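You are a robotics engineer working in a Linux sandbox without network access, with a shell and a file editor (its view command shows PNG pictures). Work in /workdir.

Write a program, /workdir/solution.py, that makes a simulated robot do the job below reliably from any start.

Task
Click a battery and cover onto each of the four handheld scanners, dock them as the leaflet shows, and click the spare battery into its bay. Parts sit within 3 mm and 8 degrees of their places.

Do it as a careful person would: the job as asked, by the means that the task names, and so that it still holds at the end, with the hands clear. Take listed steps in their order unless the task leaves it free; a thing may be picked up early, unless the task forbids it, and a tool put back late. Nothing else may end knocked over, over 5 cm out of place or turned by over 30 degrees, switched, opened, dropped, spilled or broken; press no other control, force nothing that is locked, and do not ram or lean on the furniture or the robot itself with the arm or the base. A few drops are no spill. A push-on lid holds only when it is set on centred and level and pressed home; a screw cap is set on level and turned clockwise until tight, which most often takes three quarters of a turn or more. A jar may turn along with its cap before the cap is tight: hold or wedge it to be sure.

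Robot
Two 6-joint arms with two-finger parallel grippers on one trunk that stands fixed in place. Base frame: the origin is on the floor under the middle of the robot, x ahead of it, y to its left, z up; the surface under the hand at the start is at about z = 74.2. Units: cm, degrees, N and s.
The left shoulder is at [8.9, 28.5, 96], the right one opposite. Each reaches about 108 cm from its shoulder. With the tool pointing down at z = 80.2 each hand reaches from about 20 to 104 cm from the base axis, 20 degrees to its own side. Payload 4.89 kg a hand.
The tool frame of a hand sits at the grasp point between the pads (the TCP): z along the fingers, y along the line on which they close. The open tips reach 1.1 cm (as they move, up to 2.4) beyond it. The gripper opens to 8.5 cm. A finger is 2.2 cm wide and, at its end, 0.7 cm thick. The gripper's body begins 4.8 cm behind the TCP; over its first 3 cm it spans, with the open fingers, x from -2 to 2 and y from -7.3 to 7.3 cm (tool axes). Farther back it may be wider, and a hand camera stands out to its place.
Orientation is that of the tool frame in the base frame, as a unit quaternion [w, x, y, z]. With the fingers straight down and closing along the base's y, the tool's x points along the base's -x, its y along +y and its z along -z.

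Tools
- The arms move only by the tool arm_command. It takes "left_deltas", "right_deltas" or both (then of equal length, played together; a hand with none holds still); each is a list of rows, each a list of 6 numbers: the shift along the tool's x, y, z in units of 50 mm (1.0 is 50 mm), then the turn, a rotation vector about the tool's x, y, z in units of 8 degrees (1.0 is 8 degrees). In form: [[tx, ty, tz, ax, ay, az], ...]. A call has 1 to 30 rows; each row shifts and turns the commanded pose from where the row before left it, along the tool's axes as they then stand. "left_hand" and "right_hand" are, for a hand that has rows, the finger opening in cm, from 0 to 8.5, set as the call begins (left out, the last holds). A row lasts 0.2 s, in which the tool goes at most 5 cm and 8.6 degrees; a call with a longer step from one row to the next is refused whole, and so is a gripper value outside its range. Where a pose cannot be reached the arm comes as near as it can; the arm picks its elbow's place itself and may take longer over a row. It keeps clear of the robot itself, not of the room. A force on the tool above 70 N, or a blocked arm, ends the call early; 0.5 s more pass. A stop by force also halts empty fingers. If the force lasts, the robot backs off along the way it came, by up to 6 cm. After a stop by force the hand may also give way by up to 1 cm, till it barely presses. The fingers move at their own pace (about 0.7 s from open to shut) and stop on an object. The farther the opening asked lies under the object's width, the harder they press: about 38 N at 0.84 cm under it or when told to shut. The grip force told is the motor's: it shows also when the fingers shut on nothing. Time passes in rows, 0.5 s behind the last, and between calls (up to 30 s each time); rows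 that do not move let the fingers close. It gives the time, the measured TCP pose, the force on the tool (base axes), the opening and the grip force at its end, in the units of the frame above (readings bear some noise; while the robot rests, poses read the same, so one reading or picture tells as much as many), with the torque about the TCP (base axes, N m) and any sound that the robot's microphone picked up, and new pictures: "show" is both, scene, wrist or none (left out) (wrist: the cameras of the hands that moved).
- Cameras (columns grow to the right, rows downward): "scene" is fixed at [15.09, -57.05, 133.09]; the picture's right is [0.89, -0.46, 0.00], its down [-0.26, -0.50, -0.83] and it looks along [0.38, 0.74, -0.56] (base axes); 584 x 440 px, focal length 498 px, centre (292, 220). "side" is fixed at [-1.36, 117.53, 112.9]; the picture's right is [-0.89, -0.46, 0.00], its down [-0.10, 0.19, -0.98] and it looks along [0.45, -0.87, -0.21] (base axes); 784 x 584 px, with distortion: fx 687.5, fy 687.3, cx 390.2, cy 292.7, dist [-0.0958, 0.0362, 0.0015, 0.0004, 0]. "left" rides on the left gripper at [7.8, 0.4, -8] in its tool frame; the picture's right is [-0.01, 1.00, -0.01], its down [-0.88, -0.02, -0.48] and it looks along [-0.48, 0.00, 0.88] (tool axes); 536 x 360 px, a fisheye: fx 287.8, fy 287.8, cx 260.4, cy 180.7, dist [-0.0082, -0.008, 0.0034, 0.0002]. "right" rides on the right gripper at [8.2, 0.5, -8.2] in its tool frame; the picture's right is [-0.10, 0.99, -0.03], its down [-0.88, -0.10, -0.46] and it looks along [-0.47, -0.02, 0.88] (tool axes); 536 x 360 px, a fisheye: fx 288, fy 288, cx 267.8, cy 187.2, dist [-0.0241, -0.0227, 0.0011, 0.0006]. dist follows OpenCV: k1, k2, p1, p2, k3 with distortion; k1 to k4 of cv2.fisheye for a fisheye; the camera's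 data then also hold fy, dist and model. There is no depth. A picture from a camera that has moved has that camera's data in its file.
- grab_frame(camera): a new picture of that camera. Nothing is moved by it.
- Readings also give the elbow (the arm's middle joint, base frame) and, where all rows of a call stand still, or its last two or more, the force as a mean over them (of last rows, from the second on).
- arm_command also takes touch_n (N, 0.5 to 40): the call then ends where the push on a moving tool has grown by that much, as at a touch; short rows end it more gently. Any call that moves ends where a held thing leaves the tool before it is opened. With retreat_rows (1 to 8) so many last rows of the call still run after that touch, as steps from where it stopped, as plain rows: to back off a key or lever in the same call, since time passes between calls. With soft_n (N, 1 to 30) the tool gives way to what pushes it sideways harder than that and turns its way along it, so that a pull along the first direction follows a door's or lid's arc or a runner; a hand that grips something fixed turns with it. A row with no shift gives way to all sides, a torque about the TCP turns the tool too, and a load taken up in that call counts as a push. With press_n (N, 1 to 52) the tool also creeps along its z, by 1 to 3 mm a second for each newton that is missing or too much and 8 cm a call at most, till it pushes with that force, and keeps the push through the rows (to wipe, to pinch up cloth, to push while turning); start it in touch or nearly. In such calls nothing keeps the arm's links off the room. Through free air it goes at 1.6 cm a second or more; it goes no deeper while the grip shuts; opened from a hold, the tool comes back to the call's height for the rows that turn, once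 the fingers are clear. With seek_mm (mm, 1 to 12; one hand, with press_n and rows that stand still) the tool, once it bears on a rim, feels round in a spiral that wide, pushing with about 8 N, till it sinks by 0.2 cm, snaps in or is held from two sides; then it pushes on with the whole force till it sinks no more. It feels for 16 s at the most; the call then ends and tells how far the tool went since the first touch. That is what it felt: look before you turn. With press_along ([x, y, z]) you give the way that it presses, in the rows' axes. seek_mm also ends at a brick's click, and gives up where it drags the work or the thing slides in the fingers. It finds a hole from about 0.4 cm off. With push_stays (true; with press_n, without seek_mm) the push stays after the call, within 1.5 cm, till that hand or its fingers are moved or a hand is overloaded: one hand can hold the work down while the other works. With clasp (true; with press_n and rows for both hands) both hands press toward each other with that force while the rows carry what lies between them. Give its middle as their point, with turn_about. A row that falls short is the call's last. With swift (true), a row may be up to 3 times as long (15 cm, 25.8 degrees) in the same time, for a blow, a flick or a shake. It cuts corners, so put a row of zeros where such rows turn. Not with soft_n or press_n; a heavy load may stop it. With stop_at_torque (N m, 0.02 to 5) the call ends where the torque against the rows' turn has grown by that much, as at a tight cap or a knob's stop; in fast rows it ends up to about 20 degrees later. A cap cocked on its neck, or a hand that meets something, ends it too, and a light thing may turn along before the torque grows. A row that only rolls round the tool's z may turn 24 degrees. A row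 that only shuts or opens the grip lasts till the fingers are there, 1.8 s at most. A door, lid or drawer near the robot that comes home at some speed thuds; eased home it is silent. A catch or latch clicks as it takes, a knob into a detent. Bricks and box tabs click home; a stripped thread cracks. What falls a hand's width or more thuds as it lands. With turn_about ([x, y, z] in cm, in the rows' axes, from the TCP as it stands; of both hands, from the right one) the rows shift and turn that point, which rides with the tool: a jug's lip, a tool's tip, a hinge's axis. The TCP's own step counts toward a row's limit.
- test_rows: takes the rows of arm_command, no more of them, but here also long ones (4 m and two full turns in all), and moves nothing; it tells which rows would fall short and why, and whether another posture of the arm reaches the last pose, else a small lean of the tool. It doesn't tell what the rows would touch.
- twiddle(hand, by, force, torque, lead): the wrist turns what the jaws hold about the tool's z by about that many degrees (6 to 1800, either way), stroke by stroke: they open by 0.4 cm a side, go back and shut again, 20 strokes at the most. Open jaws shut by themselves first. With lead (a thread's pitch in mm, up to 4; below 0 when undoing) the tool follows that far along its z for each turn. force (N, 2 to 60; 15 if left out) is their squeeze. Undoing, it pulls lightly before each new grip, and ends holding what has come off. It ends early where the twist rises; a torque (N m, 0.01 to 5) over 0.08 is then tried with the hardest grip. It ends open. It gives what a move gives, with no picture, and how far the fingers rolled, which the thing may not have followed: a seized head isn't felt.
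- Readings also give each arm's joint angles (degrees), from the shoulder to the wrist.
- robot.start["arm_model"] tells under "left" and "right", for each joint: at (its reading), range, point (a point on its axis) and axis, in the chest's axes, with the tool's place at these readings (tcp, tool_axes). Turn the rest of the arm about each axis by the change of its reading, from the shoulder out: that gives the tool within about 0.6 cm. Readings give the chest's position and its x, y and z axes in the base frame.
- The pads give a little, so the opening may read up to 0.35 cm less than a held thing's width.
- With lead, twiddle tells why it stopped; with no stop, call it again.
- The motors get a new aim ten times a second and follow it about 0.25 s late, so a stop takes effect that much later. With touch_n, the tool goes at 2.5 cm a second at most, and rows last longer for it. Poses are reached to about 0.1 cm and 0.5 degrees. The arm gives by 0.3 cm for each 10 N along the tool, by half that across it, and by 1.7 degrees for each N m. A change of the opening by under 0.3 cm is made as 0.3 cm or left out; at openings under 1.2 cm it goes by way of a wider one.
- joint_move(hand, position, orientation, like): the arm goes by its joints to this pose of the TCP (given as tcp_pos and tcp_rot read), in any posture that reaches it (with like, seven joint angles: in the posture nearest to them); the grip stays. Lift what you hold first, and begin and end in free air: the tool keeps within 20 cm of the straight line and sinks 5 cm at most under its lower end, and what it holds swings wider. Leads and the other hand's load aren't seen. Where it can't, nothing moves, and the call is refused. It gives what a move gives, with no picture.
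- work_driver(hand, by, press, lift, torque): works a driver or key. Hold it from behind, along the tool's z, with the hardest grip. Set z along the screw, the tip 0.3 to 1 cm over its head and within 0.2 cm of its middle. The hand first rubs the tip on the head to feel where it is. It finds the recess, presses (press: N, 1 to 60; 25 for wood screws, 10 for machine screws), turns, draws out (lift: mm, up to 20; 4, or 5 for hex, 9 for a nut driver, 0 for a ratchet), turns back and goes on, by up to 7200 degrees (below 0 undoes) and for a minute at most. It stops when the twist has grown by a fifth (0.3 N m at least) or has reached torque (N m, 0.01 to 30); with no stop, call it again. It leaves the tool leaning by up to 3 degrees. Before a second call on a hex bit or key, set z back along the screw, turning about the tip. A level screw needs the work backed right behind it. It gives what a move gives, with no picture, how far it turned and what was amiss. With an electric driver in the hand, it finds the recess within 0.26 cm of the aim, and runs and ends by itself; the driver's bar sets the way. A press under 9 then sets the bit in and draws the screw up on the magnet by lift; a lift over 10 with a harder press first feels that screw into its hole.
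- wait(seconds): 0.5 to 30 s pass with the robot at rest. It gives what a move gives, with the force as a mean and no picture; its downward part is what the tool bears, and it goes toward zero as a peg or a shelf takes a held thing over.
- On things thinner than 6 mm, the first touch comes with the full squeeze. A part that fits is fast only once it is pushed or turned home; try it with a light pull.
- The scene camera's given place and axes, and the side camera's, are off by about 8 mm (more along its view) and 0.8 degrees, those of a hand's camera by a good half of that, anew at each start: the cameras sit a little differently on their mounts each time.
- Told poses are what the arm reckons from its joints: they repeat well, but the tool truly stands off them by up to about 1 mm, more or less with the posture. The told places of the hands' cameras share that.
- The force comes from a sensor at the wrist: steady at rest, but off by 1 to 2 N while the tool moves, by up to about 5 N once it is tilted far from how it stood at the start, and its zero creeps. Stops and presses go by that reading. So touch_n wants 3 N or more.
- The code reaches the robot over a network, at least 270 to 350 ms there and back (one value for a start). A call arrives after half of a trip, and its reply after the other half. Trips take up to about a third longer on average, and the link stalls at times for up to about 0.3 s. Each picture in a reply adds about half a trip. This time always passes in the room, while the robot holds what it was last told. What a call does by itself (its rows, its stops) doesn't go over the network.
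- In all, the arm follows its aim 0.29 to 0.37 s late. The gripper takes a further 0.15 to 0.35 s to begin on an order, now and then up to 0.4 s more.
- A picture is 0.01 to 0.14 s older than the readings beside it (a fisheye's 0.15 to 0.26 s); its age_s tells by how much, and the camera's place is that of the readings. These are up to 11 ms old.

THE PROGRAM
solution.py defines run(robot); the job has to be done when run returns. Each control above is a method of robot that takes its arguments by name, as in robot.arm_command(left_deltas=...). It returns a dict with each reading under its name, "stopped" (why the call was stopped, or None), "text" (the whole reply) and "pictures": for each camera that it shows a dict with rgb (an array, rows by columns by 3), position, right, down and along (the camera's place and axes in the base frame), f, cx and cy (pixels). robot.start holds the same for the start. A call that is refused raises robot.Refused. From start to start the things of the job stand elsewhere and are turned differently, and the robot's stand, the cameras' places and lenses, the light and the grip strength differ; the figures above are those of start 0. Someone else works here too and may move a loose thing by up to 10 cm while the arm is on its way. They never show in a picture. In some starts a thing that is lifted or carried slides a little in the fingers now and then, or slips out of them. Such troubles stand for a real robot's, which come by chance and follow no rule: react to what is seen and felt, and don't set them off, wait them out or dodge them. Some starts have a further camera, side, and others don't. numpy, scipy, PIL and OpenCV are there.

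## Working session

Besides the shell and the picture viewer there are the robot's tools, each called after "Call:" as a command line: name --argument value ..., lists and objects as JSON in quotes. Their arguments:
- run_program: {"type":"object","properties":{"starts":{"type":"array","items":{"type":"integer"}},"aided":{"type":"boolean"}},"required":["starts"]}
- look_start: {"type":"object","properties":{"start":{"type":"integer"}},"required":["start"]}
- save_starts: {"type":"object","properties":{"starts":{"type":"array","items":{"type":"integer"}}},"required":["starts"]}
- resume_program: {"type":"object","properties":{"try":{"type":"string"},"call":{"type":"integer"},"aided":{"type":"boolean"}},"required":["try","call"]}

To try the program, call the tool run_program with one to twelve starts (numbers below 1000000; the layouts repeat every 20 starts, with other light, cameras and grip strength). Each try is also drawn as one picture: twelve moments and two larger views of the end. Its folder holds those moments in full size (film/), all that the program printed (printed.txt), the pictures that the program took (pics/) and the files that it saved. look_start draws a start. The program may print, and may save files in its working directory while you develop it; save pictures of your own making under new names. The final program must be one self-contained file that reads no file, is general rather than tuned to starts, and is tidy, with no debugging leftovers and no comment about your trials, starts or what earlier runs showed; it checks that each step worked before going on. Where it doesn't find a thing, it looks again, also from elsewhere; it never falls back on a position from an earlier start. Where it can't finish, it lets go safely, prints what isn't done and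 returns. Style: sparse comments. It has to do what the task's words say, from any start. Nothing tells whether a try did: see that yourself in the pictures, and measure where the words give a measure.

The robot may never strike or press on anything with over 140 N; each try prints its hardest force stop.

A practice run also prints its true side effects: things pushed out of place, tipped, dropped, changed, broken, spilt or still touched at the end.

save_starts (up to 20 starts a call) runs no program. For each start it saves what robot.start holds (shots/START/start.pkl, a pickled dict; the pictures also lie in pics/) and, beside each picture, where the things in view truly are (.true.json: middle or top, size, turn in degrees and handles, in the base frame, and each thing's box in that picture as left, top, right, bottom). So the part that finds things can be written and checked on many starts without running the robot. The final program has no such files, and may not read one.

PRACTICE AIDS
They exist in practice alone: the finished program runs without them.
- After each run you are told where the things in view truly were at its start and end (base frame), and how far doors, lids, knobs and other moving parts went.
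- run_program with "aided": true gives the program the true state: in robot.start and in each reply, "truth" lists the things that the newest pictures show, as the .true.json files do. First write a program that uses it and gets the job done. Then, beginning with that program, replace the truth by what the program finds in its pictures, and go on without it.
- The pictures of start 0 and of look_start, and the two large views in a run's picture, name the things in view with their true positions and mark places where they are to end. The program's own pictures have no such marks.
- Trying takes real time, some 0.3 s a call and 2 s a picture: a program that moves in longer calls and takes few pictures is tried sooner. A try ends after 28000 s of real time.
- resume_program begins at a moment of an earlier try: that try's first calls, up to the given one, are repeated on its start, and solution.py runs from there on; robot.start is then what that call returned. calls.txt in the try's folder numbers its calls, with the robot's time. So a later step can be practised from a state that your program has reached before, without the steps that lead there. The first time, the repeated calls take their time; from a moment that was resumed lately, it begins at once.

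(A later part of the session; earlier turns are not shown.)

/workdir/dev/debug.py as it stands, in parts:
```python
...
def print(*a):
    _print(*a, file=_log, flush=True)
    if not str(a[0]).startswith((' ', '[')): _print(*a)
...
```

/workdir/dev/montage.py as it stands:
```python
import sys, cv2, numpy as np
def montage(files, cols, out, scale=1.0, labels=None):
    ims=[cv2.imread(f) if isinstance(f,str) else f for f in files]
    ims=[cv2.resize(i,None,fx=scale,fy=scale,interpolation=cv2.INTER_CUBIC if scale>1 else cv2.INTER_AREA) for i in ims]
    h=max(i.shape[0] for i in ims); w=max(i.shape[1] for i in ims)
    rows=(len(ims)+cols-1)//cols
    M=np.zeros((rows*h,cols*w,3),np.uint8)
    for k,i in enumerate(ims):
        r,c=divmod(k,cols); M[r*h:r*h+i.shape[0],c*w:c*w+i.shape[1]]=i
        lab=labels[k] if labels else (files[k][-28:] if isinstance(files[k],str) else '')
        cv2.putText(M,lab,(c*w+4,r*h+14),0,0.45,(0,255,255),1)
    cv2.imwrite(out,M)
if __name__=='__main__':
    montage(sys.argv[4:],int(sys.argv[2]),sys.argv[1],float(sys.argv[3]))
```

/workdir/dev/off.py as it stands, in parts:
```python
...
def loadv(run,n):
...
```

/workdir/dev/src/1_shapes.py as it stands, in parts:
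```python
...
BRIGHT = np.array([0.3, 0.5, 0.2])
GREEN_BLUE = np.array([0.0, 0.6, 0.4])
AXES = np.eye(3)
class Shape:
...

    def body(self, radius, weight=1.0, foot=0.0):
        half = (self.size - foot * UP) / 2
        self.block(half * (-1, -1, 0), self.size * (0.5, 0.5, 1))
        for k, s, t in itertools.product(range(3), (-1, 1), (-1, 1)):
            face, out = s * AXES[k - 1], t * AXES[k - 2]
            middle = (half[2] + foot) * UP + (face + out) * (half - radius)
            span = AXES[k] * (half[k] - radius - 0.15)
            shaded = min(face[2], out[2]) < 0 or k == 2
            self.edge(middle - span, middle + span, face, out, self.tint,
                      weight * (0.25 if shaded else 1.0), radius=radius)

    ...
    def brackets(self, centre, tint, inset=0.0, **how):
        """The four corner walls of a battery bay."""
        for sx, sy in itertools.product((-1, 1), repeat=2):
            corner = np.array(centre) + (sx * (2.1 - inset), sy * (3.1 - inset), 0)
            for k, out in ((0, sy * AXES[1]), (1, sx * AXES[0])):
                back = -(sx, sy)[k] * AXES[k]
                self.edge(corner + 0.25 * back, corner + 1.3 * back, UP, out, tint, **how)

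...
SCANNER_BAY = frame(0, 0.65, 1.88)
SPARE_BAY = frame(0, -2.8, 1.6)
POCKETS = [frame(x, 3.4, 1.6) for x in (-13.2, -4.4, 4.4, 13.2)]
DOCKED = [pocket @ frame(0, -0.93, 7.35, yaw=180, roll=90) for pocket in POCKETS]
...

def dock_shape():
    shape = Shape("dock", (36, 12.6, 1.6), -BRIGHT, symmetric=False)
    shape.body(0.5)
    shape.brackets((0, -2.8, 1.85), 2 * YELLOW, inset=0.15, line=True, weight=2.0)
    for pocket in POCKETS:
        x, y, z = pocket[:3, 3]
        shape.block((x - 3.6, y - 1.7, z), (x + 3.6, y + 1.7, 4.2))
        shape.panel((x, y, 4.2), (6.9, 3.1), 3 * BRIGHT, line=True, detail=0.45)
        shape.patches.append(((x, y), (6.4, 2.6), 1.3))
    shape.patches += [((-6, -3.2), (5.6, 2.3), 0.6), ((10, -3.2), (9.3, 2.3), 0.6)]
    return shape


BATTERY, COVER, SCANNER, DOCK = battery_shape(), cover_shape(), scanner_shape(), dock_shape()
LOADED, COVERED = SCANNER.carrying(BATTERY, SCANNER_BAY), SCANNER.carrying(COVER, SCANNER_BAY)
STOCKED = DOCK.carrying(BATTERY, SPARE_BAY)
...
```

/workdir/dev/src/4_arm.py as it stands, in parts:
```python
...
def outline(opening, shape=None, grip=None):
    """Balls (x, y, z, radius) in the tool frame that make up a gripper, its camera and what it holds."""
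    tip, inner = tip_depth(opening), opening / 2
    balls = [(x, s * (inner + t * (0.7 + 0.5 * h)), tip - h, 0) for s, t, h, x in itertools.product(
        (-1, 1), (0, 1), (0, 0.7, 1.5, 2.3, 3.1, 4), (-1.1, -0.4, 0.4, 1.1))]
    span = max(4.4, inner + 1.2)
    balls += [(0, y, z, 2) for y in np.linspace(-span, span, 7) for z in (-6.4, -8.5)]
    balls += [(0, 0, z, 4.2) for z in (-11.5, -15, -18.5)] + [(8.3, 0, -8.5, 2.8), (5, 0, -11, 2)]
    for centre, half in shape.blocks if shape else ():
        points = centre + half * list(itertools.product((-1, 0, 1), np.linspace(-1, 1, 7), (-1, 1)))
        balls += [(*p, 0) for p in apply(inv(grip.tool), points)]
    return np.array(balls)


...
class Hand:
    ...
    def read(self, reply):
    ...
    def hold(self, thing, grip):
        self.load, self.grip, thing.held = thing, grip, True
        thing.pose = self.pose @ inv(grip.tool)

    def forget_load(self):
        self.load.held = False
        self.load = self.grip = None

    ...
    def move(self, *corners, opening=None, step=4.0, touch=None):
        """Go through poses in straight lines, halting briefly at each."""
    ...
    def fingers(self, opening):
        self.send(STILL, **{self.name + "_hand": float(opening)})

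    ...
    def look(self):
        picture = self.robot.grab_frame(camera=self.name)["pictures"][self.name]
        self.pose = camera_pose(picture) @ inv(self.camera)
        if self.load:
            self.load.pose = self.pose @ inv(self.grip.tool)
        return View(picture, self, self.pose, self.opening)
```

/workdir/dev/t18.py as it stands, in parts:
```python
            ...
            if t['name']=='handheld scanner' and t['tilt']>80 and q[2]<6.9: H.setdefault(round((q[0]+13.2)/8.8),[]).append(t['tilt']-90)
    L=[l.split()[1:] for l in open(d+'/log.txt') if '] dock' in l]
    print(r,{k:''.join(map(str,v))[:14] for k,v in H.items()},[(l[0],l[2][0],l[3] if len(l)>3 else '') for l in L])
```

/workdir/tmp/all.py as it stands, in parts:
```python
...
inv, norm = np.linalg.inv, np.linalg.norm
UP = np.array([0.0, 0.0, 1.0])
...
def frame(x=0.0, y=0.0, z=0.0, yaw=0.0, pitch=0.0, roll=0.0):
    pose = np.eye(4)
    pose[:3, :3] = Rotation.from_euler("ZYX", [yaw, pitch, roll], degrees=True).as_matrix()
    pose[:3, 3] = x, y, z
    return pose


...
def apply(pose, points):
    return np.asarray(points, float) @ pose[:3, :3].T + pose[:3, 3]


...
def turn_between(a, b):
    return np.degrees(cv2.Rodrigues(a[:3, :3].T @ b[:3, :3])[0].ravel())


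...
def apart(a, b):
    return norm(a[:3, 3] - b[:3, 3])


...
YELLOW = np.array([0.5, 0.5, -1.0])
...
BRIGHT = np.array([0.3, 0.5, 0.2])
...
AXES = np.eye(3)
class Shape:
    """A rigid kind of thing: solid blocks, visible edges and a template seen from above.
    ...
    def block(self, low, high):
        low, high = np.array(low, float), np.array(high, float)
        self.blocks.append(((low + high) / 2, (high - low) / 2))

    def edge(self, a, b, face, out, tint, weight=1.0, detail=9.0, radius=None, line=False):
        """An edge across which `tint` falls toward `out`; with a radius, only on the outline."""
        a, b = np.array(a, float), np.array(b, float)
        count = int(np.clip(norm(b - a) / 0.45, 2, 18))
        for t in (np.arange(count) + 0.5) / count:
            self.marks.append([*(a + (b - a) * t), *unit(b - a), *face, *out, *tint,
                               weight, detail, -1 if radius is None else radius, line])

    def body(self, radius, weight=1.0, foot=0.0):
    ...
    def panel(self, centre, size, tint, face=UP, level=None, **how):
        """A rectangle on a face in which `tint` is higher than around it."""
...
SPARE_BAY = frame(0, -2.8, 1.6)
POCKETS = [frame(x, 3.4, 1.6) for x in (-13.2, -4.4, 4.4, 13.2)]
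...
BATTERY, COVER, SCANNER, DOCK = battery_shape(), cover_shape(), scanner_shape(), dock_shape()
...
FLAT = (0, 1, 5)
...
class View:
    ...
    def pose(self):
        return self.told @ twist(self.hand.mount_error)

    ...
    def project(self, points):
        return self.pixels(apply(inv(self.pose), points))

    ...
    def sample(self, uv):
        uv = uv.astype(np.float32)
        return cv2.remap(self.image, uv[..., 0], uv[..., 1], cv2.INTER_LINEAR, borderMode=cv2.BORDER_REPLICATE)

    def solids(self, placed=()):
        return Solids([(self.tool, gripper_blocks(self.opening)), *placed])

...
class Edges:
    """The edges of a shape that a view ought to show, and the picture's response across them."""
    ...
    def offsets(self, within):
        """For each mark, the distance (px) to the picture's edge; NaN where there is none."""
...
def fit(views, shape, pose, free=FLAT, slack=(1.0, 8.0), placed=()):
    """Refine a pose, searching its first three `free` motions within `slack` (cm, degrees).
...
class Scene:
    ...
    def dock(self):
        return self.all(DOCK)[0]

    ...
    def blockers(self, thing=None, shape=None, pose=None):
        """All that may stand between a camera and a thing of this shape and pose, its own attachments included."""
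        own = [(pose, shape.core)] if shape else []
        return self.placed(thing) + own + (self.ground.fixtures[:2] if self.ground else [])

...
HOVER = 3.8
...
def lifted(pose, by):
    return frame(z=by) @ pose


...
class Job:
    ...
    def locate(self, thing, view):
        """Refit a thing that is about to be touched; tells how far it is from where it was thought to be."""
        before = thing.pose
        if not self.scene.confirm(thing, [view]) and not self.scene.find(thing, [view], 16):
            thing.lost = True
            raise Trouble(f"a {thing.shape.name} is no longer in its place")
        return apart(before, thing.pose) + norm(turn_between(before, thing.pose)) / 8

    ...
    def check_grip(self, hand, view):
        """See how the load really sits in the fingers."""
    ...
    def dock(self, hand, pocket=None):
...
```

Call:
resume_program --try "015_start206" --call 175 --aided true

```text
start 206: the program ran to its end; ended at 505 s after 55 calls; force stops 0; side effects: hs unit1 is still touched; picture: runs/018_start206/film.png
truly, at the start (base frame, cm): charging dock middle [63.6, 0.0, 75.2], turned -89.0 degrees; handheld scanner middle [45.6, 15.5, 74.2], turned -98.0 degrees; handheld scanner middle [46.8, 6.1, 74.2], turned -80.0 degrees; handheld scanner middle [47.9, -2.7, 74.2], turned -89.0 degrees; handheld scanner middle [47.3, -14.4, 74.2], turned -79.0 degrees; scanner battery middle [44.1, 23.5, 73.7], turned -2.0 degrees; scanner battery middle [78.0, -26.6, 73.7], turned 96.0 degrees; scanner battery middle [44.2, 31.2, 73.7], turned 119.0 degrees; scanner battery middle [75.0, 16.5, 73.7], turned -107.0 degrees; scanner battery middle [54.4, -21.8, 73.7], turned -164.0 degrees; battery cover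 middle [41.0, -25.9, 73.9], turned -149.0 degrees; battery cover middle [64.3, -28.6, 73.9], turned -49.0 degrees; battery cover middle [56.4, 29.5, 73.9], turned -136.0 degrees; battery cover middle [68.9, 29.9, 73.9], turned -119.0 degrees; small parcel middle [59.9, -43.4, 76.5], turned -89.0 degrees; small parcel middle [45.7, -41.7, 77.1], turned -90.0 degrees
truly, at the end (base frame, cm): charging dock middle [63.3, 0.0, 75.2], turned -88.0 degrees; handheld scanner middle [66.4, 13.3, 81.9], turned 92.0 degrees; handheld scanner middle [46.8, 6.1, 74.2], turned -80.0 degrees; handheld scanner middle [48.0, -2.7, 74.2], turned -89.0 degrees; handheld scanner middle [47.3, -14.4, 74.2], turned -79.0 degrees; scanner battery middle [47.4, 6.2, 75.6], turned -80.0 degrees; scanner battery middle [78.0, -26.6, 73.7], turned 96.0 degrees; scanner battery middle [67.7, 13.3, 82.5], turned 92.0 degrees; scanner battery middle [48.6, -2.7, 75.6], turned 91.0 degrees; scanner battery middle [47.9, -14.3, 75.6], turned 100.0 degrees; battery cover middle [47.9, -14.3, 75.8], turned 101.0 degrees; battery cover middle [48.6, -2.7, 75.8], turned 91.0 degrees; battery cover middle [67.9, 13.3, 82.5], turned -88.0 degrees; battery cover middle [47.4, 6.2, 75.8], turned 100.0 degrees; scanner leaflet middle [89.8, -0.8, 86.4], turned -90.0 degrees; orange plug middle [70.9, 39.2, 73.7], turned -83.0 degrees
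4,4 down -0.17 tilt 85 [-13.25   3.03   6.8 ] [ 0.9  0.  -1. ] dock [63.6, 0.0] -89.0
.  open tilt 95 [-13.23   4.13   6.7 ] [ 0.77 -0.05 -0.04] dock [63.6, 0.0] -89.0
4,1 down -0.18 tilt 91 [-13.34   3.63   6.7 ] [ 0.8  0.5 -2.2] dock [63.6, 0.0] -89.0
.  back tilt 94 [-13.23   4.03   6.7 ] [-0.1  0.6  2.5] dock [63.6, 0.0] -89.0
.  open tilt 95 [-13.23   4.13   6.7 ] [ 0.04  0.29 -0.03] dock [63.6, 0.0] -89.0
2.5,2.5 down -0.46 tilt 93 [-13.24   3.83   6.7 ] [-0.2 -1.3  5.3] dock [63.5, 0.0] -89.0
.  open tilt 94 [-13.13   3.93   6.7 ] [0.54 0.14 0.58] dock [63.5, 0.0] -89.0
6,1.5 down -0.67 tilt 88 [-13.25   3.13   6.7 ] [3.1 0.6 2.9] dock [63.4, 0.0] -89.0
.  back tilt 93 [-13.24   3.73   6.7 ] [ 0.4 -0.6  6.3] dock [63.4, 0.0] -89.0
.  open tilt 95 [-13.23   3.93   6.7 ] [ 0.14  0.19 -0.23] dock [63.4, 0.0] -89.0
0,0 down -0.77 tilt 95 [-13.23   3.93   7.  ] [-1.9  0.6 -1. ] dock [63.4, 0.0] -89.0
.  open tilt 95 [-13.23   3.93   6.7 ] [-0.14  0.31  0.18] dock [63.4, 0.0] -89.0
5,5 down -0.76 tilt 90 [-13.18   3.56   6.7 ] [2.5 1.5 0. ] dock [63.3, 0.0] -88.0
.  open tilt 90 [-13.08   3.56   6.7 ] [1.05 0.17 0.81] dock [63.3, 0.0] -88.0
tilts [([66.4, 13.3, 81.9], 90), ([46.8, 6.1, 74.2], 0), ([48.0, -2.7, 74.2], 0), ([47.3, -14.4, 74.2], 0)]
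cpu 0 calls 230 pics 43 clock 505.1
```

```bash
cd /workdir/dev; cat > rect.py <<'E'
from off import *
def rect(v,pose,x0,x1,y0,y1,z,s,gain=2):
    x,y=np.meshgrid(np.arange(x0,x1,1/s),np.arange(y1,y0,-1/s))
    im=np.clip(v.sample(v.project(apply(pose,np.dstack([x,y,0*x+z]))))[...,::-1]*gain,0,255).astype(np.uint8).copy()
    for a in range(int(np.ceil(x0)),int(x1)+1):
        for b in range(int(np.ceil(y0)),int(y1)+1): cv2.circle(im,(int((a-x0)*s),int((y1-b)*s)),1 if a or b else 3,(0,0,255),-1)
    return im
if __name__=='__main__':
    ims=[]
    for r,n in (('015_start206',45),('015_start206',51),('015_start211',53)):
        v,sc=loadv(r,n); print(apply(inv(sc.dock.pose),v.pose[:3,3])); ims.append(rect(v,sc.dock.pose@SPARE_BAY,-5,5,-4.5,4.5,0.15,55))
    montage(ims,3,'../tmp/m1.png',1,list('abc'))
E
python3 rect.py
```

```text
[ 3.81 -5.81 25.67]
[-4.59 -6.08 24.65]
[  0.07 -10.49  15.54]
```

View /workdir/tmp/m1.png

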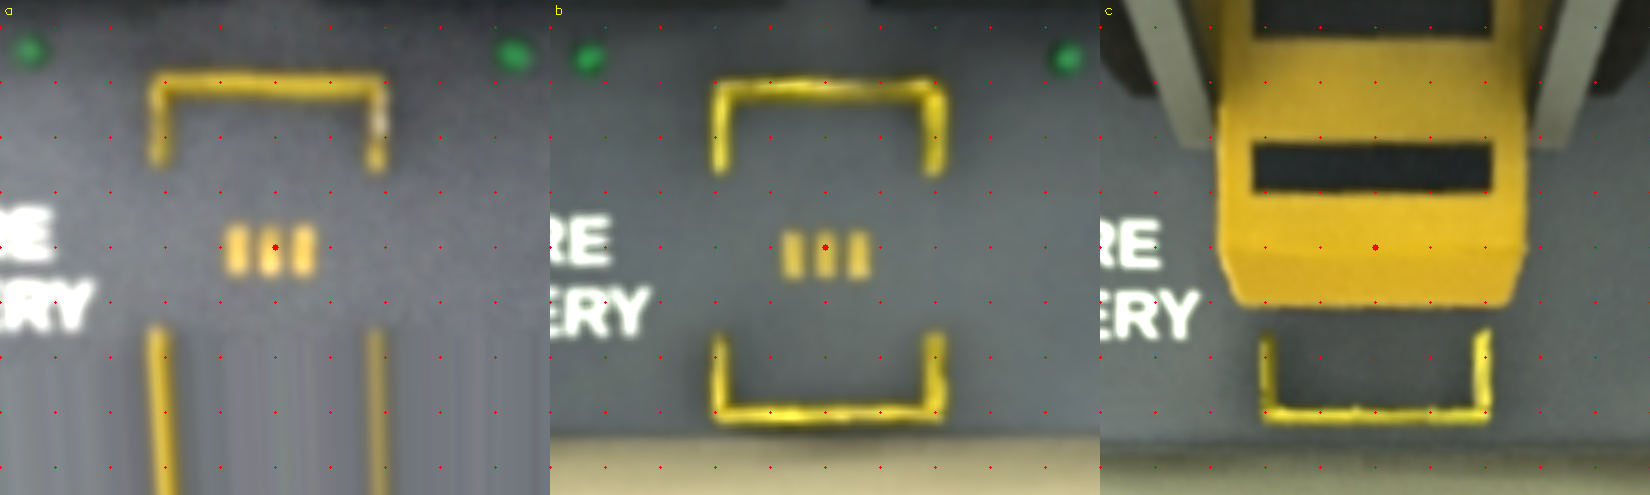

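```bash
cd /workdir/dev; export OMP_NUM_THREADS=1; cat > t19.py <<'E'
from off import *
GREEN=np.array([-0.7,1.0,-0.3])
names='L W R bx by bz py ox oy oz ix iy iz ly lw rx ry'.split()
def dock(L,W,R,bx,by,bz,py,ox,oy,oz,ix,iy,iz,ly,lw,rx,ry):
    shape = Shape("dock", (L,W,1.6), -BRIGHT, symmetric=False); G=[]
    def tag(n): G.extend([n]*(len(shape.marks)-len(G)))
    shape.body(R); G.extend('top' if m[15]==1 else 'low' for m in shape.marks)
    for s in (-1,1):
        shape.edge((-1.8,-2.9+s*by,bz),(1.8,-2.9+s*by,bz),UP,AXES[1],2*YELLOW,line=True); tag('brk')
        for t in (-1,1): shape.edge((t*bx,-2.9+s*1.6,bz),(t*bx,-2.9+s*2.8,bz),UP,AXES[0],2*YELLOW,line=True); tag('brkside')
    for pocket in POCKETS:
        x,y,z=pocket[:3,3]; y=py
        shape.block((x - 3.6, y - 1.7, z), (x + 3.6, y + 1.7, 3.0))
        shape.panel((x,y,oz),(ox,oy),2*BRIGHT,detail=0.35); tag('outer')
        shape.panel((x,y,iz),(ix,iy),-2*BRIGHT,detail=0.5); tag('inner')
        shape.panel((x,y,4.2),(rx,ry),3*BRIGHT,detail=0.45,line=True); tag('ridge')
        shape.panel((x,ly,1.7),(lw,lw),GREEN,detail=0.4); tag('led')
    return shape,np.array(G)
items=[]
for d in sorted(glob.glob('../runs/015_*')):
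    r=d.split('/')[-1]
    for l in open(d+'/log.txt'):
        m=re.match(r'\s+v(\d+) confirm DOCK',l)
        if m and len([i for i in items if i[0]==r])<5:
            v,sc=loadv(r,int(m[1])); items.append([r,v,sc,sc.dock,v.opening<4,sc.dock.pose])
print(len(items))
P=np.array([36,12.6,.3,1.97,2.97,1.8,3.4,7.25,3.45,4.2,5.8,2.0,3.2,0.65,0.5,6.9,3.1])
for it in range(3):
    sh,G=dock(*P); A=[];B=[]; M=np.array(sh.marks); D=[]; stat={}
    for k in range(len(P)):
        Q=P.copy(); Q[k]+=1e-4; D.append(np.array(dock(*Q)[0].marks)[:,:3]-M[:,:3])
    for item in items:
        r,v,sc,t,held,pose=item
        placed=sc.blockers(t,sh,pose)
        pose,sup,shown=fit([v],sh,pose,FLAT,(0.3,1),placed); item[5]=pose
        S=v.solids(placed); e=Edges(v,sh,pose,S,0); o=e.offsets(3); idx=cdist(e.points,M[:,:3]).argmin(1)
        for i,x in zip(idx,o): stat.setdefault((G[i],'xy'[int(abs(M[i,10]))]+('+-'[int(M[i,10]<0)] if M[i,10] else ''),held),[]).append(x)
        ok=np.isfinite(o)&(abs(o)<2.0)&(G[idx]!='low')
        J=np.array([((v.project(apply(pose,e.points+dp[idx]))-e.uv)*e.normal).sum(1)/1e-4 for dp in D]).T[ok]; J[:,2]=0
        Sx=e.slopes[ok][:,FLAT]; N=np.eye(ok.sum())-Sx@np.linalg.pinv(Sx)
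        A.append(N@J); B.append(N@o[ok])
    a=np.vstack(A); b=np.concatenate(B); d=np.linalg.solve(a.T@a+np.eye(len(P))*500,a.T@b)
    P=P+d; print(dict(zip(names,P.round(2).tolist())),b.std().round(3),(b-a@d).std().round(3))
for k,x in sorted(stat.items()):
    x=np.array(x)
    if len(x)>15: print(*k,len(x),'agree %.2f'%np.mean(abs(x)<1.2),'med %.2f'%np.nanmedian(x),end=' | ')
E
python3 t19.py
```

```text
60Traceback (most recent call last):
  File "/workdir/dev/t19.py", line 31, in <module>
    Q=P.copy(); Q[k]+=1e-4; D.append(np.array(dock(*Q)[0].marks)[:,:3]-M[:,:3])
                                     ~~~~~~~~~~~~~~~~~~~~~~~~~~~~~~~~~^~~~~~~~
ValueError: operands could not be broadcast together with shapes (640,3) (648,3) 
```

```bash
cd /workdir/dev; export OMP_NUM_THREADS=1; sed -i 's/5.8,2.0,3.2,0.65,0.5,6.9,3.1/5.79,2.0,3.2,0.65,0.5,6.9,3.09/' t19.py; python3 t19.py
```

```text
60
{'L': 35.86, 'W': 12.61, 'R': 0.3, 'bx': 1.97, 'by': 2.96, 'bz': 1.69, 'py': 3.43, 'ox': 7.21, 'oy': 3.69, 'oz': 4.26, 'ix': 5.84, 'iy': 2.06, 'iz': 3.18, 'ly': 0.61, 'lw': 0.5, 'rx': 6.85, 'ry': 3.24} 0.685 0.563
{'L': 35.84, 'W': 12.63, 'R': 0.3, 'bx': 1.97, 'by': 2.96, 'bz': 1.68, 'py': 3.45, 'ox': 7.2, 'oy': 3.75, 'oz': 4.27, 'ix': 5.91, 'iy': 2.07, 'iz': 3.14, 'ly': 0.61, 'lw': 0.5, 'rx': 6.84, 'ry': 3.28} 0.569 0.557
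{'L': 35.84, 'W': 12.63, 'R': 0.3, 'bx': 1.97, 'by': 2.96, 'bz': 1.68, 'py': 3.45, 'ox': 7.2, 'oy': 3.76, 'oz': 4.28, 'ix': 5.96, 'iy': 2.07, 'iz': 3.13, 'ly': 0.61, 'lw': 0.5, 'rx': 6.84, 'ry': 3.29} 0.548 0.546
brk y+ False 577 agree 0.99 med 0.02 | brk y+ True 88 agree 0.95 med -0.29 | brkside x False 320 agree 1.00 med -0.14 | brkside x True 44 agree 0.89 med 0.08 | inner x False 790 agree 0.21 med -0.26 | inner x True 42 agree 0.05 med 0.27 | inner y+ False 979 agree 0.76 med -0.15 | inner y- False 2154 agree 0.93 med 0.11 | inner y- True 284 agree 0.00 med -1.38 | led x False 612 agree 0.88 med -0.05 | led x True 115 agree 0.58 med -0.05 | led y+ False 340 agree 0.99 med 0.11 | led y+ True 50 agree 0.98 med -0.69 | led y- False 338 agree 1.00 med -0.16 | led y- True 63 agree 0.37 med 1.37 | low x False 73 agree 0.99 med 0.39 | low x True 36 agree 0.97 med 0.04 | low y+ False 18 agree 0.06 med -2.67 | low y- False 204 agree 0.76 med 0.33 | low y- True 198 agree 0.17 med -1.60 | outer x False 1626 agree 0.78 med 0.01 | outer x True 139 agree 0.27 med -0.27 | outer y+ False 1006 agree 0.04 med -0.05 | outer y+ True 24 agree 0.00 med nan | outer y- False 2402 agree 0.85 med -0.02 | outer y- True 323 agree 0.64 med 0.13 | ridge x False 1695 agree 0.84 med 0.03 | ridge x True 162 agree 0.31 med -0.54 | ridge y+ False 1177 agree 0.93 med 0.22 | ridge y+ True 18 agree 0.89 med 0.96 | ridge y- False 2469 agree 0.93 med 0.05 | ridge y- True 330 agree 0.91 med -0.29 | top x False 963 agree 0.90 med 0.10 | top x True 270 agree 0.90 med -0.54 | top y+ False 434 agree 0.74 med 0.20 | top y- False 146 agree 0.87 med 0.02 | /workdir/dev/t19.py:46: RuntimeWarning: All-NaN slice encountered
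  if len(x)>15: print(*k,len(x),'agree %.2f'%np.mean(abs(x)<1.2),'med %.2f'%np.nanmedian(x),end=' | ')
```

```bash
cd /workdir/dev; export OMP_NUM_THREADS=1; python3 - <<'E'
s=open('src/1_shapes.py').read()
a=s.index('def dock_shape'); b=s.index('BATTERY, COVER, SCANNER, DOCK =')
s=s[:a]+'''def dock_shape():
    shape = Shape("dock", (35.9, 12.6, 1.6), -BRIGHT, symmetric=False)
    shape.body(0.35, in_shade=0.05)
    shape.brackets((0, -2.9, 1.69), 2 * YELLOW, inset=0.13, line=True, weight=3.0)
    for pocket in POCKETS:
        x, y, z = pocket[:3, 3]
        shape.block((x - 3.6, y - 1.85, z), (x + 3.6, y + 1.85, 4.2))
        shape.panel((x, y, 4.25), (6.84, 3.27), 3 * BRIGHT, line=True, detail=0.45)
        shape.panel((x, 0.6, 1.68), (0.48, 0.48), GREEN, detail=0.4, weight=0.5)
        shape.patches.append(((x, y), (6.4, 2.6), 1.3))
    shape.patches += [((-6, -3.2), (5.6, 2.3), 0.6), ((10, -3.2), (9.3, 2.3), 0.6)]
    return shape


'''+s[b:]
s=s.replace("SPARE_BAY = frame(0, -2.8, 1.6)","SPARE_BAY = frame(0, -2.9, 1.6)")
s=s.replace("GREEN_BLUE =","GREEN = np.array([-0.7, 1.0, -0.3])\nGREEN_BLUE =",1)
s=s.replace("def body(self, radius, weight=1.0, foot=0.0):","def body(self, radius, weight=1.0, in_shade=0.25, foot=0.0):").replace("(0.25 if shaded else 1.0)","(in_shade if shaded else 1.0)")
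open('src/1_shapes.py','w').write(s)
s=open('src/4_arm.py').read()
s=s.replace("""(8.3, 0, -8.5, 2.8), (5, 0, -11, 2)]
""","""(8.3, 0, -8.5, 2.8), (5, 0, -11, 2)]
    balls += [(-4.7, y, z, 1) for y in (-1, 1) for z in (-9, -11.5, -14)]
""").replace("for z in (-11.5, -15, -18.5)]","for z in (-11, -15, -18.5)]")
open('src/4_arm.py','w').write(s)
E
cat > ex7.py <<'E'
def _run(robot):
    job=Job(robot); scene=job.scene; hand=next(h for h in job.hands if h.load); scanner=hand.load; grip0=hand.grip
    pocket=int(np.argmin([apart(scene.dock.pose@p,scanner.pose) for p in POCKETS]))
    def state(tag):
        T=robot.grab_frame(camera=hand.name)['truth']; t=min([t for t in T if t['name']=='handheld scanner'],key=lambda t:norm(t['centre']-foot[:3,3]))
        D=[t for t in T if t['name']=='charging dock'][0]
        return f"{tag} {t['tilt']} {apply(inv(frame(*D['centre'],D['yaw'])),t['centre'])[1]:.2f} {hand.force}"
    for a,b,op in ((0,0,1),(-1,-1,1),(-1.7,-1.7,1),(4,-1,1),(4,0,1),(4,-1.7,1),(-1,-1,0),(0,0,0),(1,1,0)):
        view=hand.look(); job.check_grip(hand,view); job.locate(scene.dock,view); grip=hand.grip
        seat=scene.dock.pose@DOCKED[pocket]; tool=seat@grip.tool; foot=scene.dock.pose@POCKETS[pocket]
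        lean=lambda a,y=0: foot@frame(y=y,roll=a)@inv(foot)@tool
        hand.move(lifted(tool,3.6),step=1.0)
        hand.move(lifted(tool,0.4),step=0.5,touch=8)
        hand.move(lifted(lean(a),0.4))
        hand.move(lifted(lean(a),-0.8),step=0.3,touch=8); dz=hand.pose[2,3]-lean(a)[2,3]
        if a!=b: hand.move(lifted(lean(b),dz-0.1))
        s1=state('held')
        hand.forget_load()
        if not op: hand.fingers(5.2); hand.fingers(5.55); hand.fingers(5.9)
        hand.fingers(6.6); hand.move(lifted(hand.pose,4),step=2); s2=state('open')
        view=hand.look(); pose,sup,shown=fit([view],COVERED,seat,(2,3,0,1,5),(0.7,6),scene.blockers(scanner,COVERED,seat))
        print(f'{a},{b},{op} dz {dz:.2f}',s1,s2,'seen',(inv(seat)@pose)[:3,3],turn_between(seat,pose),round(sup,2),round(shown,2))
        hand.move(pose@grip0.tool,touch=6); hand.fingers(0); hand.hold(scanner,grip0); hand.move(lifted(seat@grip0.tool,0.3)); hand.move(lifted(seat@grip0.tool,HOVER+.5),step=1)
E
python3 res.py 015_start206 42 ex7.py
```

```text
call 175 461479
```

Call:
resume_program --try "015_start206" --call 175 --aided true

```text
start 206: the program ran to its end; ended at 642 s after 139 calls; force stops 0; side effects: hs unit1 is still touched; picture: runs/019_start206/film.png
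truly, at the start (base frame, cm): charging dock middle [63.6, 0.0, 75.2], turned -89.0 degrees; handheld scanner middle [45.6, 15.5, 74.2], turned -98.0 degrees; handheld scanner middle [46.8, 6.1, 74.2], turned -80.0 degrees; handheld scanner middle [47.9, -2.7, 74.2], turned -89.0 degrees; handheld scanner middle [47.3, -14.4, 74.2], turned -79.0 degrees; scanner battery middle [44.1, 23.5, 73.7], turned -2.0 degrees; scanner battery middle [78.0, -26.6, 73.7], turned 96.0 degrees; scanner battery middle [44.2, 31.2, 73.7], turned 119.0 degrees; scanner battery middle [75.0, 16.5, 73.7], turned -107.0 degrees; scanner battery middle [54.4, -21.8, 73.7], turned -164.0 degrees; battery cover middle [41.0, -25.9, 73.9], turned -149.0 degrees; battery cover middle [64.3, -28.6, 73.9], turned -49.0 degrees; battery cover middle [56.4, 29.5, 73.9], turned -136.0 degrees; battery cover middle [68.9, 29.9, 73.9], turned -119.0 degrees; small parcel middle [59.9, -43.4, 76.5], turned -89.0 degrees; small parcel middle [45.7, -41.7, 77.1], turned -90.0 degrees
truly, at the end (base frame, cm): charging dock middle [64.2, 0.1, 75.2], turned -91.0 degrees; handheld scanner middle [67.9, 13.3, 86.5], turned 89.0 degrees; handheld scanner middle [46.8, 6.1, 74.2], turned -80.0 degrees; handheld scanner middle [48.0, -2.7, 74.2], turned -89.0 degrees; handheld scanner middle [47.3, -14.4, 74.2], turned -79.0 degrees; scanner battery middle [78.0, -26.6, 73.7], turned 96.0 degrees; battery cover middle [47.9, -14.3, 75.8], turned 101.0 degrees; battery cover middle [48.6, -2.7, 75.8], turned 91.0 degrees; battery cover middle [69.5, 13.2, 87.1], turned -91.0 degrees; battery cover middle [47.4, 6.2, 75.8], turned 100.0 degrees; scanner leaflet middle [89.8, -0.8, 86.4], turned -90.0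 degrees; orange plug middle [70.9, 39.2, 73.7], turned -83.0 degrees; orange lead middle [56.6, 38.4, 73.5]; orange plug middle [40.6, 54.2, 73.7], turned 0.0 degrees; orange plug middle [44.2, 54.2, 73.7], turned 0.0 degrees; orange plug middle [47.8, 54.2, 73.7], turned 0.0 degrees
0,0,1 dz -0.20 held 90 3.63 [ 0.   0.3 -2. ] open 90 3.63 [ 0.3  0.1 -0.2] seen [ 0.05 -0.28  0.04] [0.47 0.   0.11] 0.85 0.78
-1,-1,1 dz -0.22 held 90 3.60 [-0.2  0.4 -2.1] open 91 3.60 [ 0.1  0.3 -0.3] seen [-0.   -0.28  0.26] [ 1.88 -0.    0.11] 0.88 0.68
-1.7,-1.7,1 dz -0.20 held 91 3.70 [ 0.3  0.2 -2.3] open 91 3.70 [0.8 0.4 0.1] seen [-0.01 -0.25  0.24] [ 1.88 -0.    0.07] 0.82 0.69
4,-1,1 dz -0.16 held 90 3.60 [ 0.3 -0.4 -0.3] open 95 4.10 [ 0.1  0.2 -0.2] seen [ 0.05 -0.17  0.67] [ 6.02 -0.    0.12] 0.85 0.42
4,0,1 dz -0.17 held 90 3.27 [ 0.5  0.3 -0.5] open 94 3.87 [0.2 0.2 0.1] seen [ 0.05 -0.17  0.58] [ 5.08 -0.    0.13] 0.85 0.52
4,-1.7,1 dz -0.14 held 91 3.67 [-0.4  0.1 -0.3] open 92 3.67 [ 0.3  0.3 -0.2] seen [-0.04 -0.29  0.26] [ 2.15 -0.    0.13] 0.84 0.66
-1,-1,0 dz -0.20 held 90 3.57 [-0.1  0.5 -1.8] open 91 3.67 [0.2 0.3 0.1] seen [ 0.02 -0.31  0.3 ] [ 1.97 -0.    0.13] 0.89 0.63
0,0,0 dz -0.20 held 89 3.57 [ 0.2  0.2 -2.2] open 92 3.77 [0.2 0.  0. ] seen [-0.01 -0.29  0.28] [ 2.17 -0.    0.13] 0.88 0.65
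1,1,0 dz -0.20 held 88 3.37 [-0.1  0.6 -2.2] open 95 4.07 [ 0.5  0.1 -0.2] seen [ 0.   -0.16  0.64] [ 6.06 -0.01  0.15] 0.86 0.45
tilts [([67.9, 13.3, 86.5], 89), ([46.8, 6.1, 74.2], 0), ([48.0, -2.7, 74.2], 0), ([47.3, -14.4, 74.2], 0)]
cpu 1 calls 314 pics 60 clock 641.9
```

```bash
cd /workdir/dev; wc -l src/*; cat mk.sh; cat src/0_head.py src/1_shapes.py
```

```text
   61 src/0_head.py
  183 src/1_shapes.py
  239 src/2_vision.py
  201 src/3_scene.py
  232 src/4_arm.py
  491 src/5_job.py
 1407 total
cd /workdir/dev; if [ "$1" = final ]; then cat src/*.py > ../solution.py; else cat src/*.py debug.py > ../solution.py; fi; python3 -c "import runpy; runpy.run_path('/workdir/solution.py')" && wc -l ../solution.py
"""Fit a battery and a cover to four scanners, dock them, and stow the spare battery.

Units are cm and degrees; poses are 4 x 4 matrices in the robot's base frame.
"""
import itertools

import cv2
import numpy as np
from scipy.optimize import linear_sum_assignment
from scipy.spatial.distance import cdist
from scipy.spatial.transform import Rotation

inv, norm = np.linalg.inv, np.linalg.norm
UP = np.array([0.0, 0.0, 1.0])


class Trouble(Exception):
    """A step did not work out; the job looks again and takes it up anew."""


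def frame(x=0.0, y=0.0, z=0.0, yaw=0.0, pitch=0.0, roll=0.0):
    pose = np.eye(4)
    pose[:3, :3] = Rotation.from_euler("ZYX", [yaw, pitch, roll], degrees=True).as_matrix()
    pose[:3, 3] = x, y, z
    return pose


def twist(step):
    """Pose of a shift (cm) and a rotation vector (rad)."""
    pose = np.eye(4)
    pose[:3, :3] = cv2.Rodrigues(np.array(step[3:6], float))[0]
    pose[:3, 3] = step[:3]
    return pose


def apply(pose, points):
    return np.asarray(points, float) @ pose[:3, :3].T + pose[:3, 3]


def unit(v):
    return v / (norm(v, axis=-1, keepdims=True) + 1e-12)


def heading(pose):
    return np.degrees(np.arctan2(pose[1, 0], pose[0, 0]))


def turn_between(a, b):
    return np.degrees(cv2.Rodrigues(a[:3, :3].T @ b[:3, :3])[0].ravel())


def askew(a, b):
    """The angle between the lengths of two things, whichever way round they lie."""
    return np.degrees(np.arccos(min(abs(a[:3, 1] @ b[:3, 1]), 1.0)))


def apart(a, b):
    return norm(a[:3, 3] - b[:3, 3])


DOWN = frame(pitch=180)


# ---------------------------------------------------------------- what the things look like

YELLOW = np.array([0.5, 0.5, -1.0])
TEAL = np.array([-1.0, 0.5, 0.5])
BRIGHT = np.array([0.3, 0.5, 0.2])
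GREEN = np.array([-0.7, 1.0, -0.3])
GREEN_BLUE = np.array([0.0, 0.6, 0.4])
AXES = np.eye(3)


class Shape:
    """A rigid kind of thing: solid blocks, visible edges and a template seen from above.

    Its frame lies in the middle of the underside, with z up and y along its length.
    """

    def __init__(self, name, size, tint, symmetric=True):
        self.name, self.size, self.tint, self.symmetric = name, np.array(size), tint, symmetric
        self.kind, self.blocks, self.marks, self.patches = self, [], [], []

    def carrying(self, part, seat):
        """This shape with a part in its bay (an offset without a turn)."""
        both = Shape(self.name, self.size, self.tint, self.symmetric)
        both.kind, shift = self, seat[:3, 3]
        both.blocks = self.blocks + [(centre + shift, half) for centre, half in part.blocks]
        centre, half = both.blocks[-1]
        both.marks = [m for m in self.marks if (abs(m[:3] - centre) > half).any()]
        both.marks += [[*(m[:3] + shift), *m[3:]] for m in part.marks]
        both.patches = self.patches + [(shift, part.size, 0.0)]
        return both

    @property
    def core(self):
        """The blocks that can hide the shape's own edges."""
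        centre, half = self.blocks[0]
        return [(centre, half - 0.3)] + self.blocks[1:]

    def block(self, low, high):
        low, high = np.array(low, float), np.array(high, float)
        self.blocks.append(((low + high) / 2, (high - low) / 2))

    def edge(self, a, b, face, out, tint, weight=1.0, detail=9.0, radius=None, line=False):
        """An edge across which `tint` falls toward `out`; with a radius, only on the outline."""
        a, b = np.array(a, float), np.array(b, float)
        count = int(np.clip(norm(b - a) / 0.45, 2, 18))
        for t in (np.arange(count) + 0.5) / count:
            self.marks.append([*(a + (b - a) * t), *unit(b - a), *face, *out, *tint,
                               weight, detail, -1 if radius is None else radius, line])

    def body(self, radius, weight=1.0, in_shade=0.25, foot=0.0):
        half = (self.size - foot * UP) / 2
        self.block(half * (-1, -1, 0), self.size * (0.5, 0.5, 1))
        for k, s, t in itertools.product(range(3), (-1, 1), (-1, 1)):
            face, out = s * AXES[k - 1], t * AXES[k - 2]
            middle = (half[2] + foot) * UP + (face + out) * (half - radius)
            span = AXES[k] * (half[k] - radius - 0.15)
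            shaded = min(face[2], out[2]) < 0 or k == 2
            self.edge(middle - span, middle + span, face, out, self.tint,
                      weight * (in_shade if shaded else 1.0), radius=radius)

    def panel(self, centre, size, tint, face=UP, level=None, **how):
        """A rectangle on a face in which `tint` is higher than around it."""
        centre, sides = np.array(centre, float), AXES[face == 0]
        for k, s in itertools.product(range(2), (-1, 1)):
            middle = centre + s * sides[k] * size[k] / 2
            span = sides[1 - k] * max(size[1 - k] / 2 - 0.2, 0.1)
            self.edge(middle - span, middle + span, face, s * sides[k], tint, **how)
        if level is not None:
            self.patches.append((centre, size, level))

    def brackets(self, centre, tint, inset=0.0, **how):
        """The four corner walls of a battery bay."""
        for sx, sy in itertools.product((-1, 1), repeat=2):
            corner = np.array(centre) + (sx * (2.1 - inset), sy * (3.1 - inset), 0)
            for k, out in ((0, sy * AXES[1]), (1, sx * AXES[0])):
                back = -(sx, sy)[k] * AXES[k]
                self.edge(corner + 0.25 * back, corner + 1.3 * back, UP, out, tint, **how)

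    def template(self, scale, surround):
        margin = 0.9
        xs, ys = (np.arange(-n, n + 1) / scale for n in ((self.size[:2] / 2 + margin) * scale).astype(int))
        image = np.full((len(ys), len(xs)), surround, np.float32)
        for centre, size, level in [((0, 0), self.size, 1.0)] + self.patches:
            inside = [np.clip((size[k] / 2 - abs(v - centre[k])) * scale + 0.5, 0, 1)
                      for k, v in enumerate((xs, ys))]
            image += np.outer(inside[1], inside[0]) * (level - image)
        return image


SCANNER_BAY = frame(0, 0.65, 1.88)
SPARE_BAY = frame(0, -2.9, 1.6)
POCKETS = [frame(x, 3.4, 1.6) for x in (-13.2, -4.4, 4.4, 13.2)]
DOCKED = [pocket @ frame(0, -0.93, 7.35, yaw=180, roll=90) for pocket in POCKETS]


def battery_shape():
    shape = Shape("battery", (3.6, 5.6, 1.3), YELLOW)
    shape.body(0.1, weight=0.6)
    for y in (-1.8, 0, 1.8):
        shape.panel((0, y, 1.32), (2.8, 0.6), -BRIGHT, level=0.0, detail=0.6)
    return shape


def cover_shape():
    shape = Shape("cover", (4.74, 6.74, 1.63), -BRIGHT)
    shape.body(0.05)
    for y in (-1.2, -0.6, 0, 0.6, 1.2):
        shape.panel((0, y, 1.69), (3.0, 0.25), -2.5 * BRIGHT, detail=0.25, weight=1.5 if abs(y) > 1 else 0.5)
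    return shape


def scanner_shape():
    shape = Shape("scanner", (5.6, 14.7, 1.88), TEAL, symmetric=False)
    shape.body(0.3, foot=0.1)
    shape.panel((0, 5.95, 1.9), (4.2, 1.8), -GREEN_BLUE, level=0.2, detail=0.6)
    shape.patches.append((SCANNER_BAY[:3, 3], (4.2, 6.2), 0.2))
    shape.brackets((0, 0.65, 2.1), -GREEN_BLUE, detail=0.7)
    shape.panel((0, 7.4, 1.1), (3.65, 1.1), -TEAL, face=AXES[1], detail=0.9)
    shape.panel((0, -1.78, 0), (1.9, 0.85), YELLOW, face=-UP, detail=0.85, weight=2.0)
    shape.panel((0, 0.03, 0.1), (4.87, 13.05), -TEAL, face=-UP, detail=0.4)
    return shape


def dock_shape():
    shape = Shape("dock", (35.9, 12.6, 1.6), -BRIGHT, symmetric=False)
    shape.body(0.35, in_shade=0.05)
    shape.brackets((0, -2.9, 1.69), 2 * YELLOW, inset=0.13, line=True, weight=3.0)
    for pocket in POCKETS:
        x, y, z = pocket[:3, 3]
        shape.block((x - 3.6, y - 1.85, z), (x + 3.6, y + 1.85, 4.2))
        shape.panel((x, y, 4.25), (6.84, 3.27), 3 * BRIGHT, line=True, detail=0.45)
        shape.panel((x, 0.6, 1.68), (0.48, 0.48), GREEN, detail=0.4, weight=0.5)
        shape.patches.append(((x, y), (6.4, 2.6), 1.3))
    shape.patches += [((-6, -3.2), (5.6, 2.3), 0.6), ((10, -3.2), (9.3, 2.3), 0.6)]
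    return shape


BATTERY, COVER, SCANNER, DOCK = battery_shape(), cover_shape(), scanner_shape(), dock_shape()
LOADED, COVERED = SCANNER.carrying(BATTERY, SCANNER_BAY), SCANNER.carrying(COVER, SCANNER_BAY)
STOCKED = DOCK.carrying(BATTERY, SPARE_BAY)
WANTED = {DOCK: 1, SCANNER: 4, BATTERY: 5, COVER: 4}


def tip_depth(opening):
    """How far the fingertips reach beyond the TCP."""
    return np.sqrt(33.05 - (opening / 2 - 0.55) ** 2) - 3.3


def gripper_blocks(opening):
    tip, inner = tip_depth(opening), opening / 2
    hand = Shape("gripper", (0, 0, 0), None)
    for s in (-1, 1):
        for half, y0, y1, z0, z1 in ((1.15, 0, 1.0, 1.6, 0), (1.15, 0, 1.7, 3.8, 1.6),
                                     (2.0, -0.3, 2.6, 5.2, 3.8), (2.0, -1.2, 4.4, 7.2, 5.2)):
            ys = sorted((s * (inner + y0), s * (inner + y1)))
            hand.block((-half, ys[0], tip - z0), (half, ys[1], tip - z1))
    hand.block((-3.8, -7.3, -16), (3.8, 7.3, -5.6))
    return hand.blocks


class Solids:
    """Oriented boxes, for clearance and line-of-sight questions."""

    def __init__(self, placed):
        boxes = [(pose[:3, :3], apply(pose, centre), half) for pose, blocks in placed for centre, half in blocks]
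        self.axes, self.centres, self.halves = (np.array(column) for column in zip(*boxes))

    def local(self, points):
        return (points[None] - self.centres[:, None]) @ self.axes

    def distance(self, points):
        q = abs(self.local(points)) - self.halves[:, None]
        return (norm(np.maximum(q, 0), axis=2) + np.minimum(q.max(2), 0)).min(0)

    def hide(self, eye, points):
        start = self.local(eye[None])
        way = self.local(points) - start + 1e-9
        half = self.halves[:, None] - 0.06
        a, b = (-half - start) / way, (half - start) / way
        enter, leave = np.minimum(a, b).max(2), np.maximum(a, b).min(2)
        return ((enter < leave) & (leave > 0) & (enter < 1 - 0.25 / norm(points - eye, axis=1))).any(0)
```

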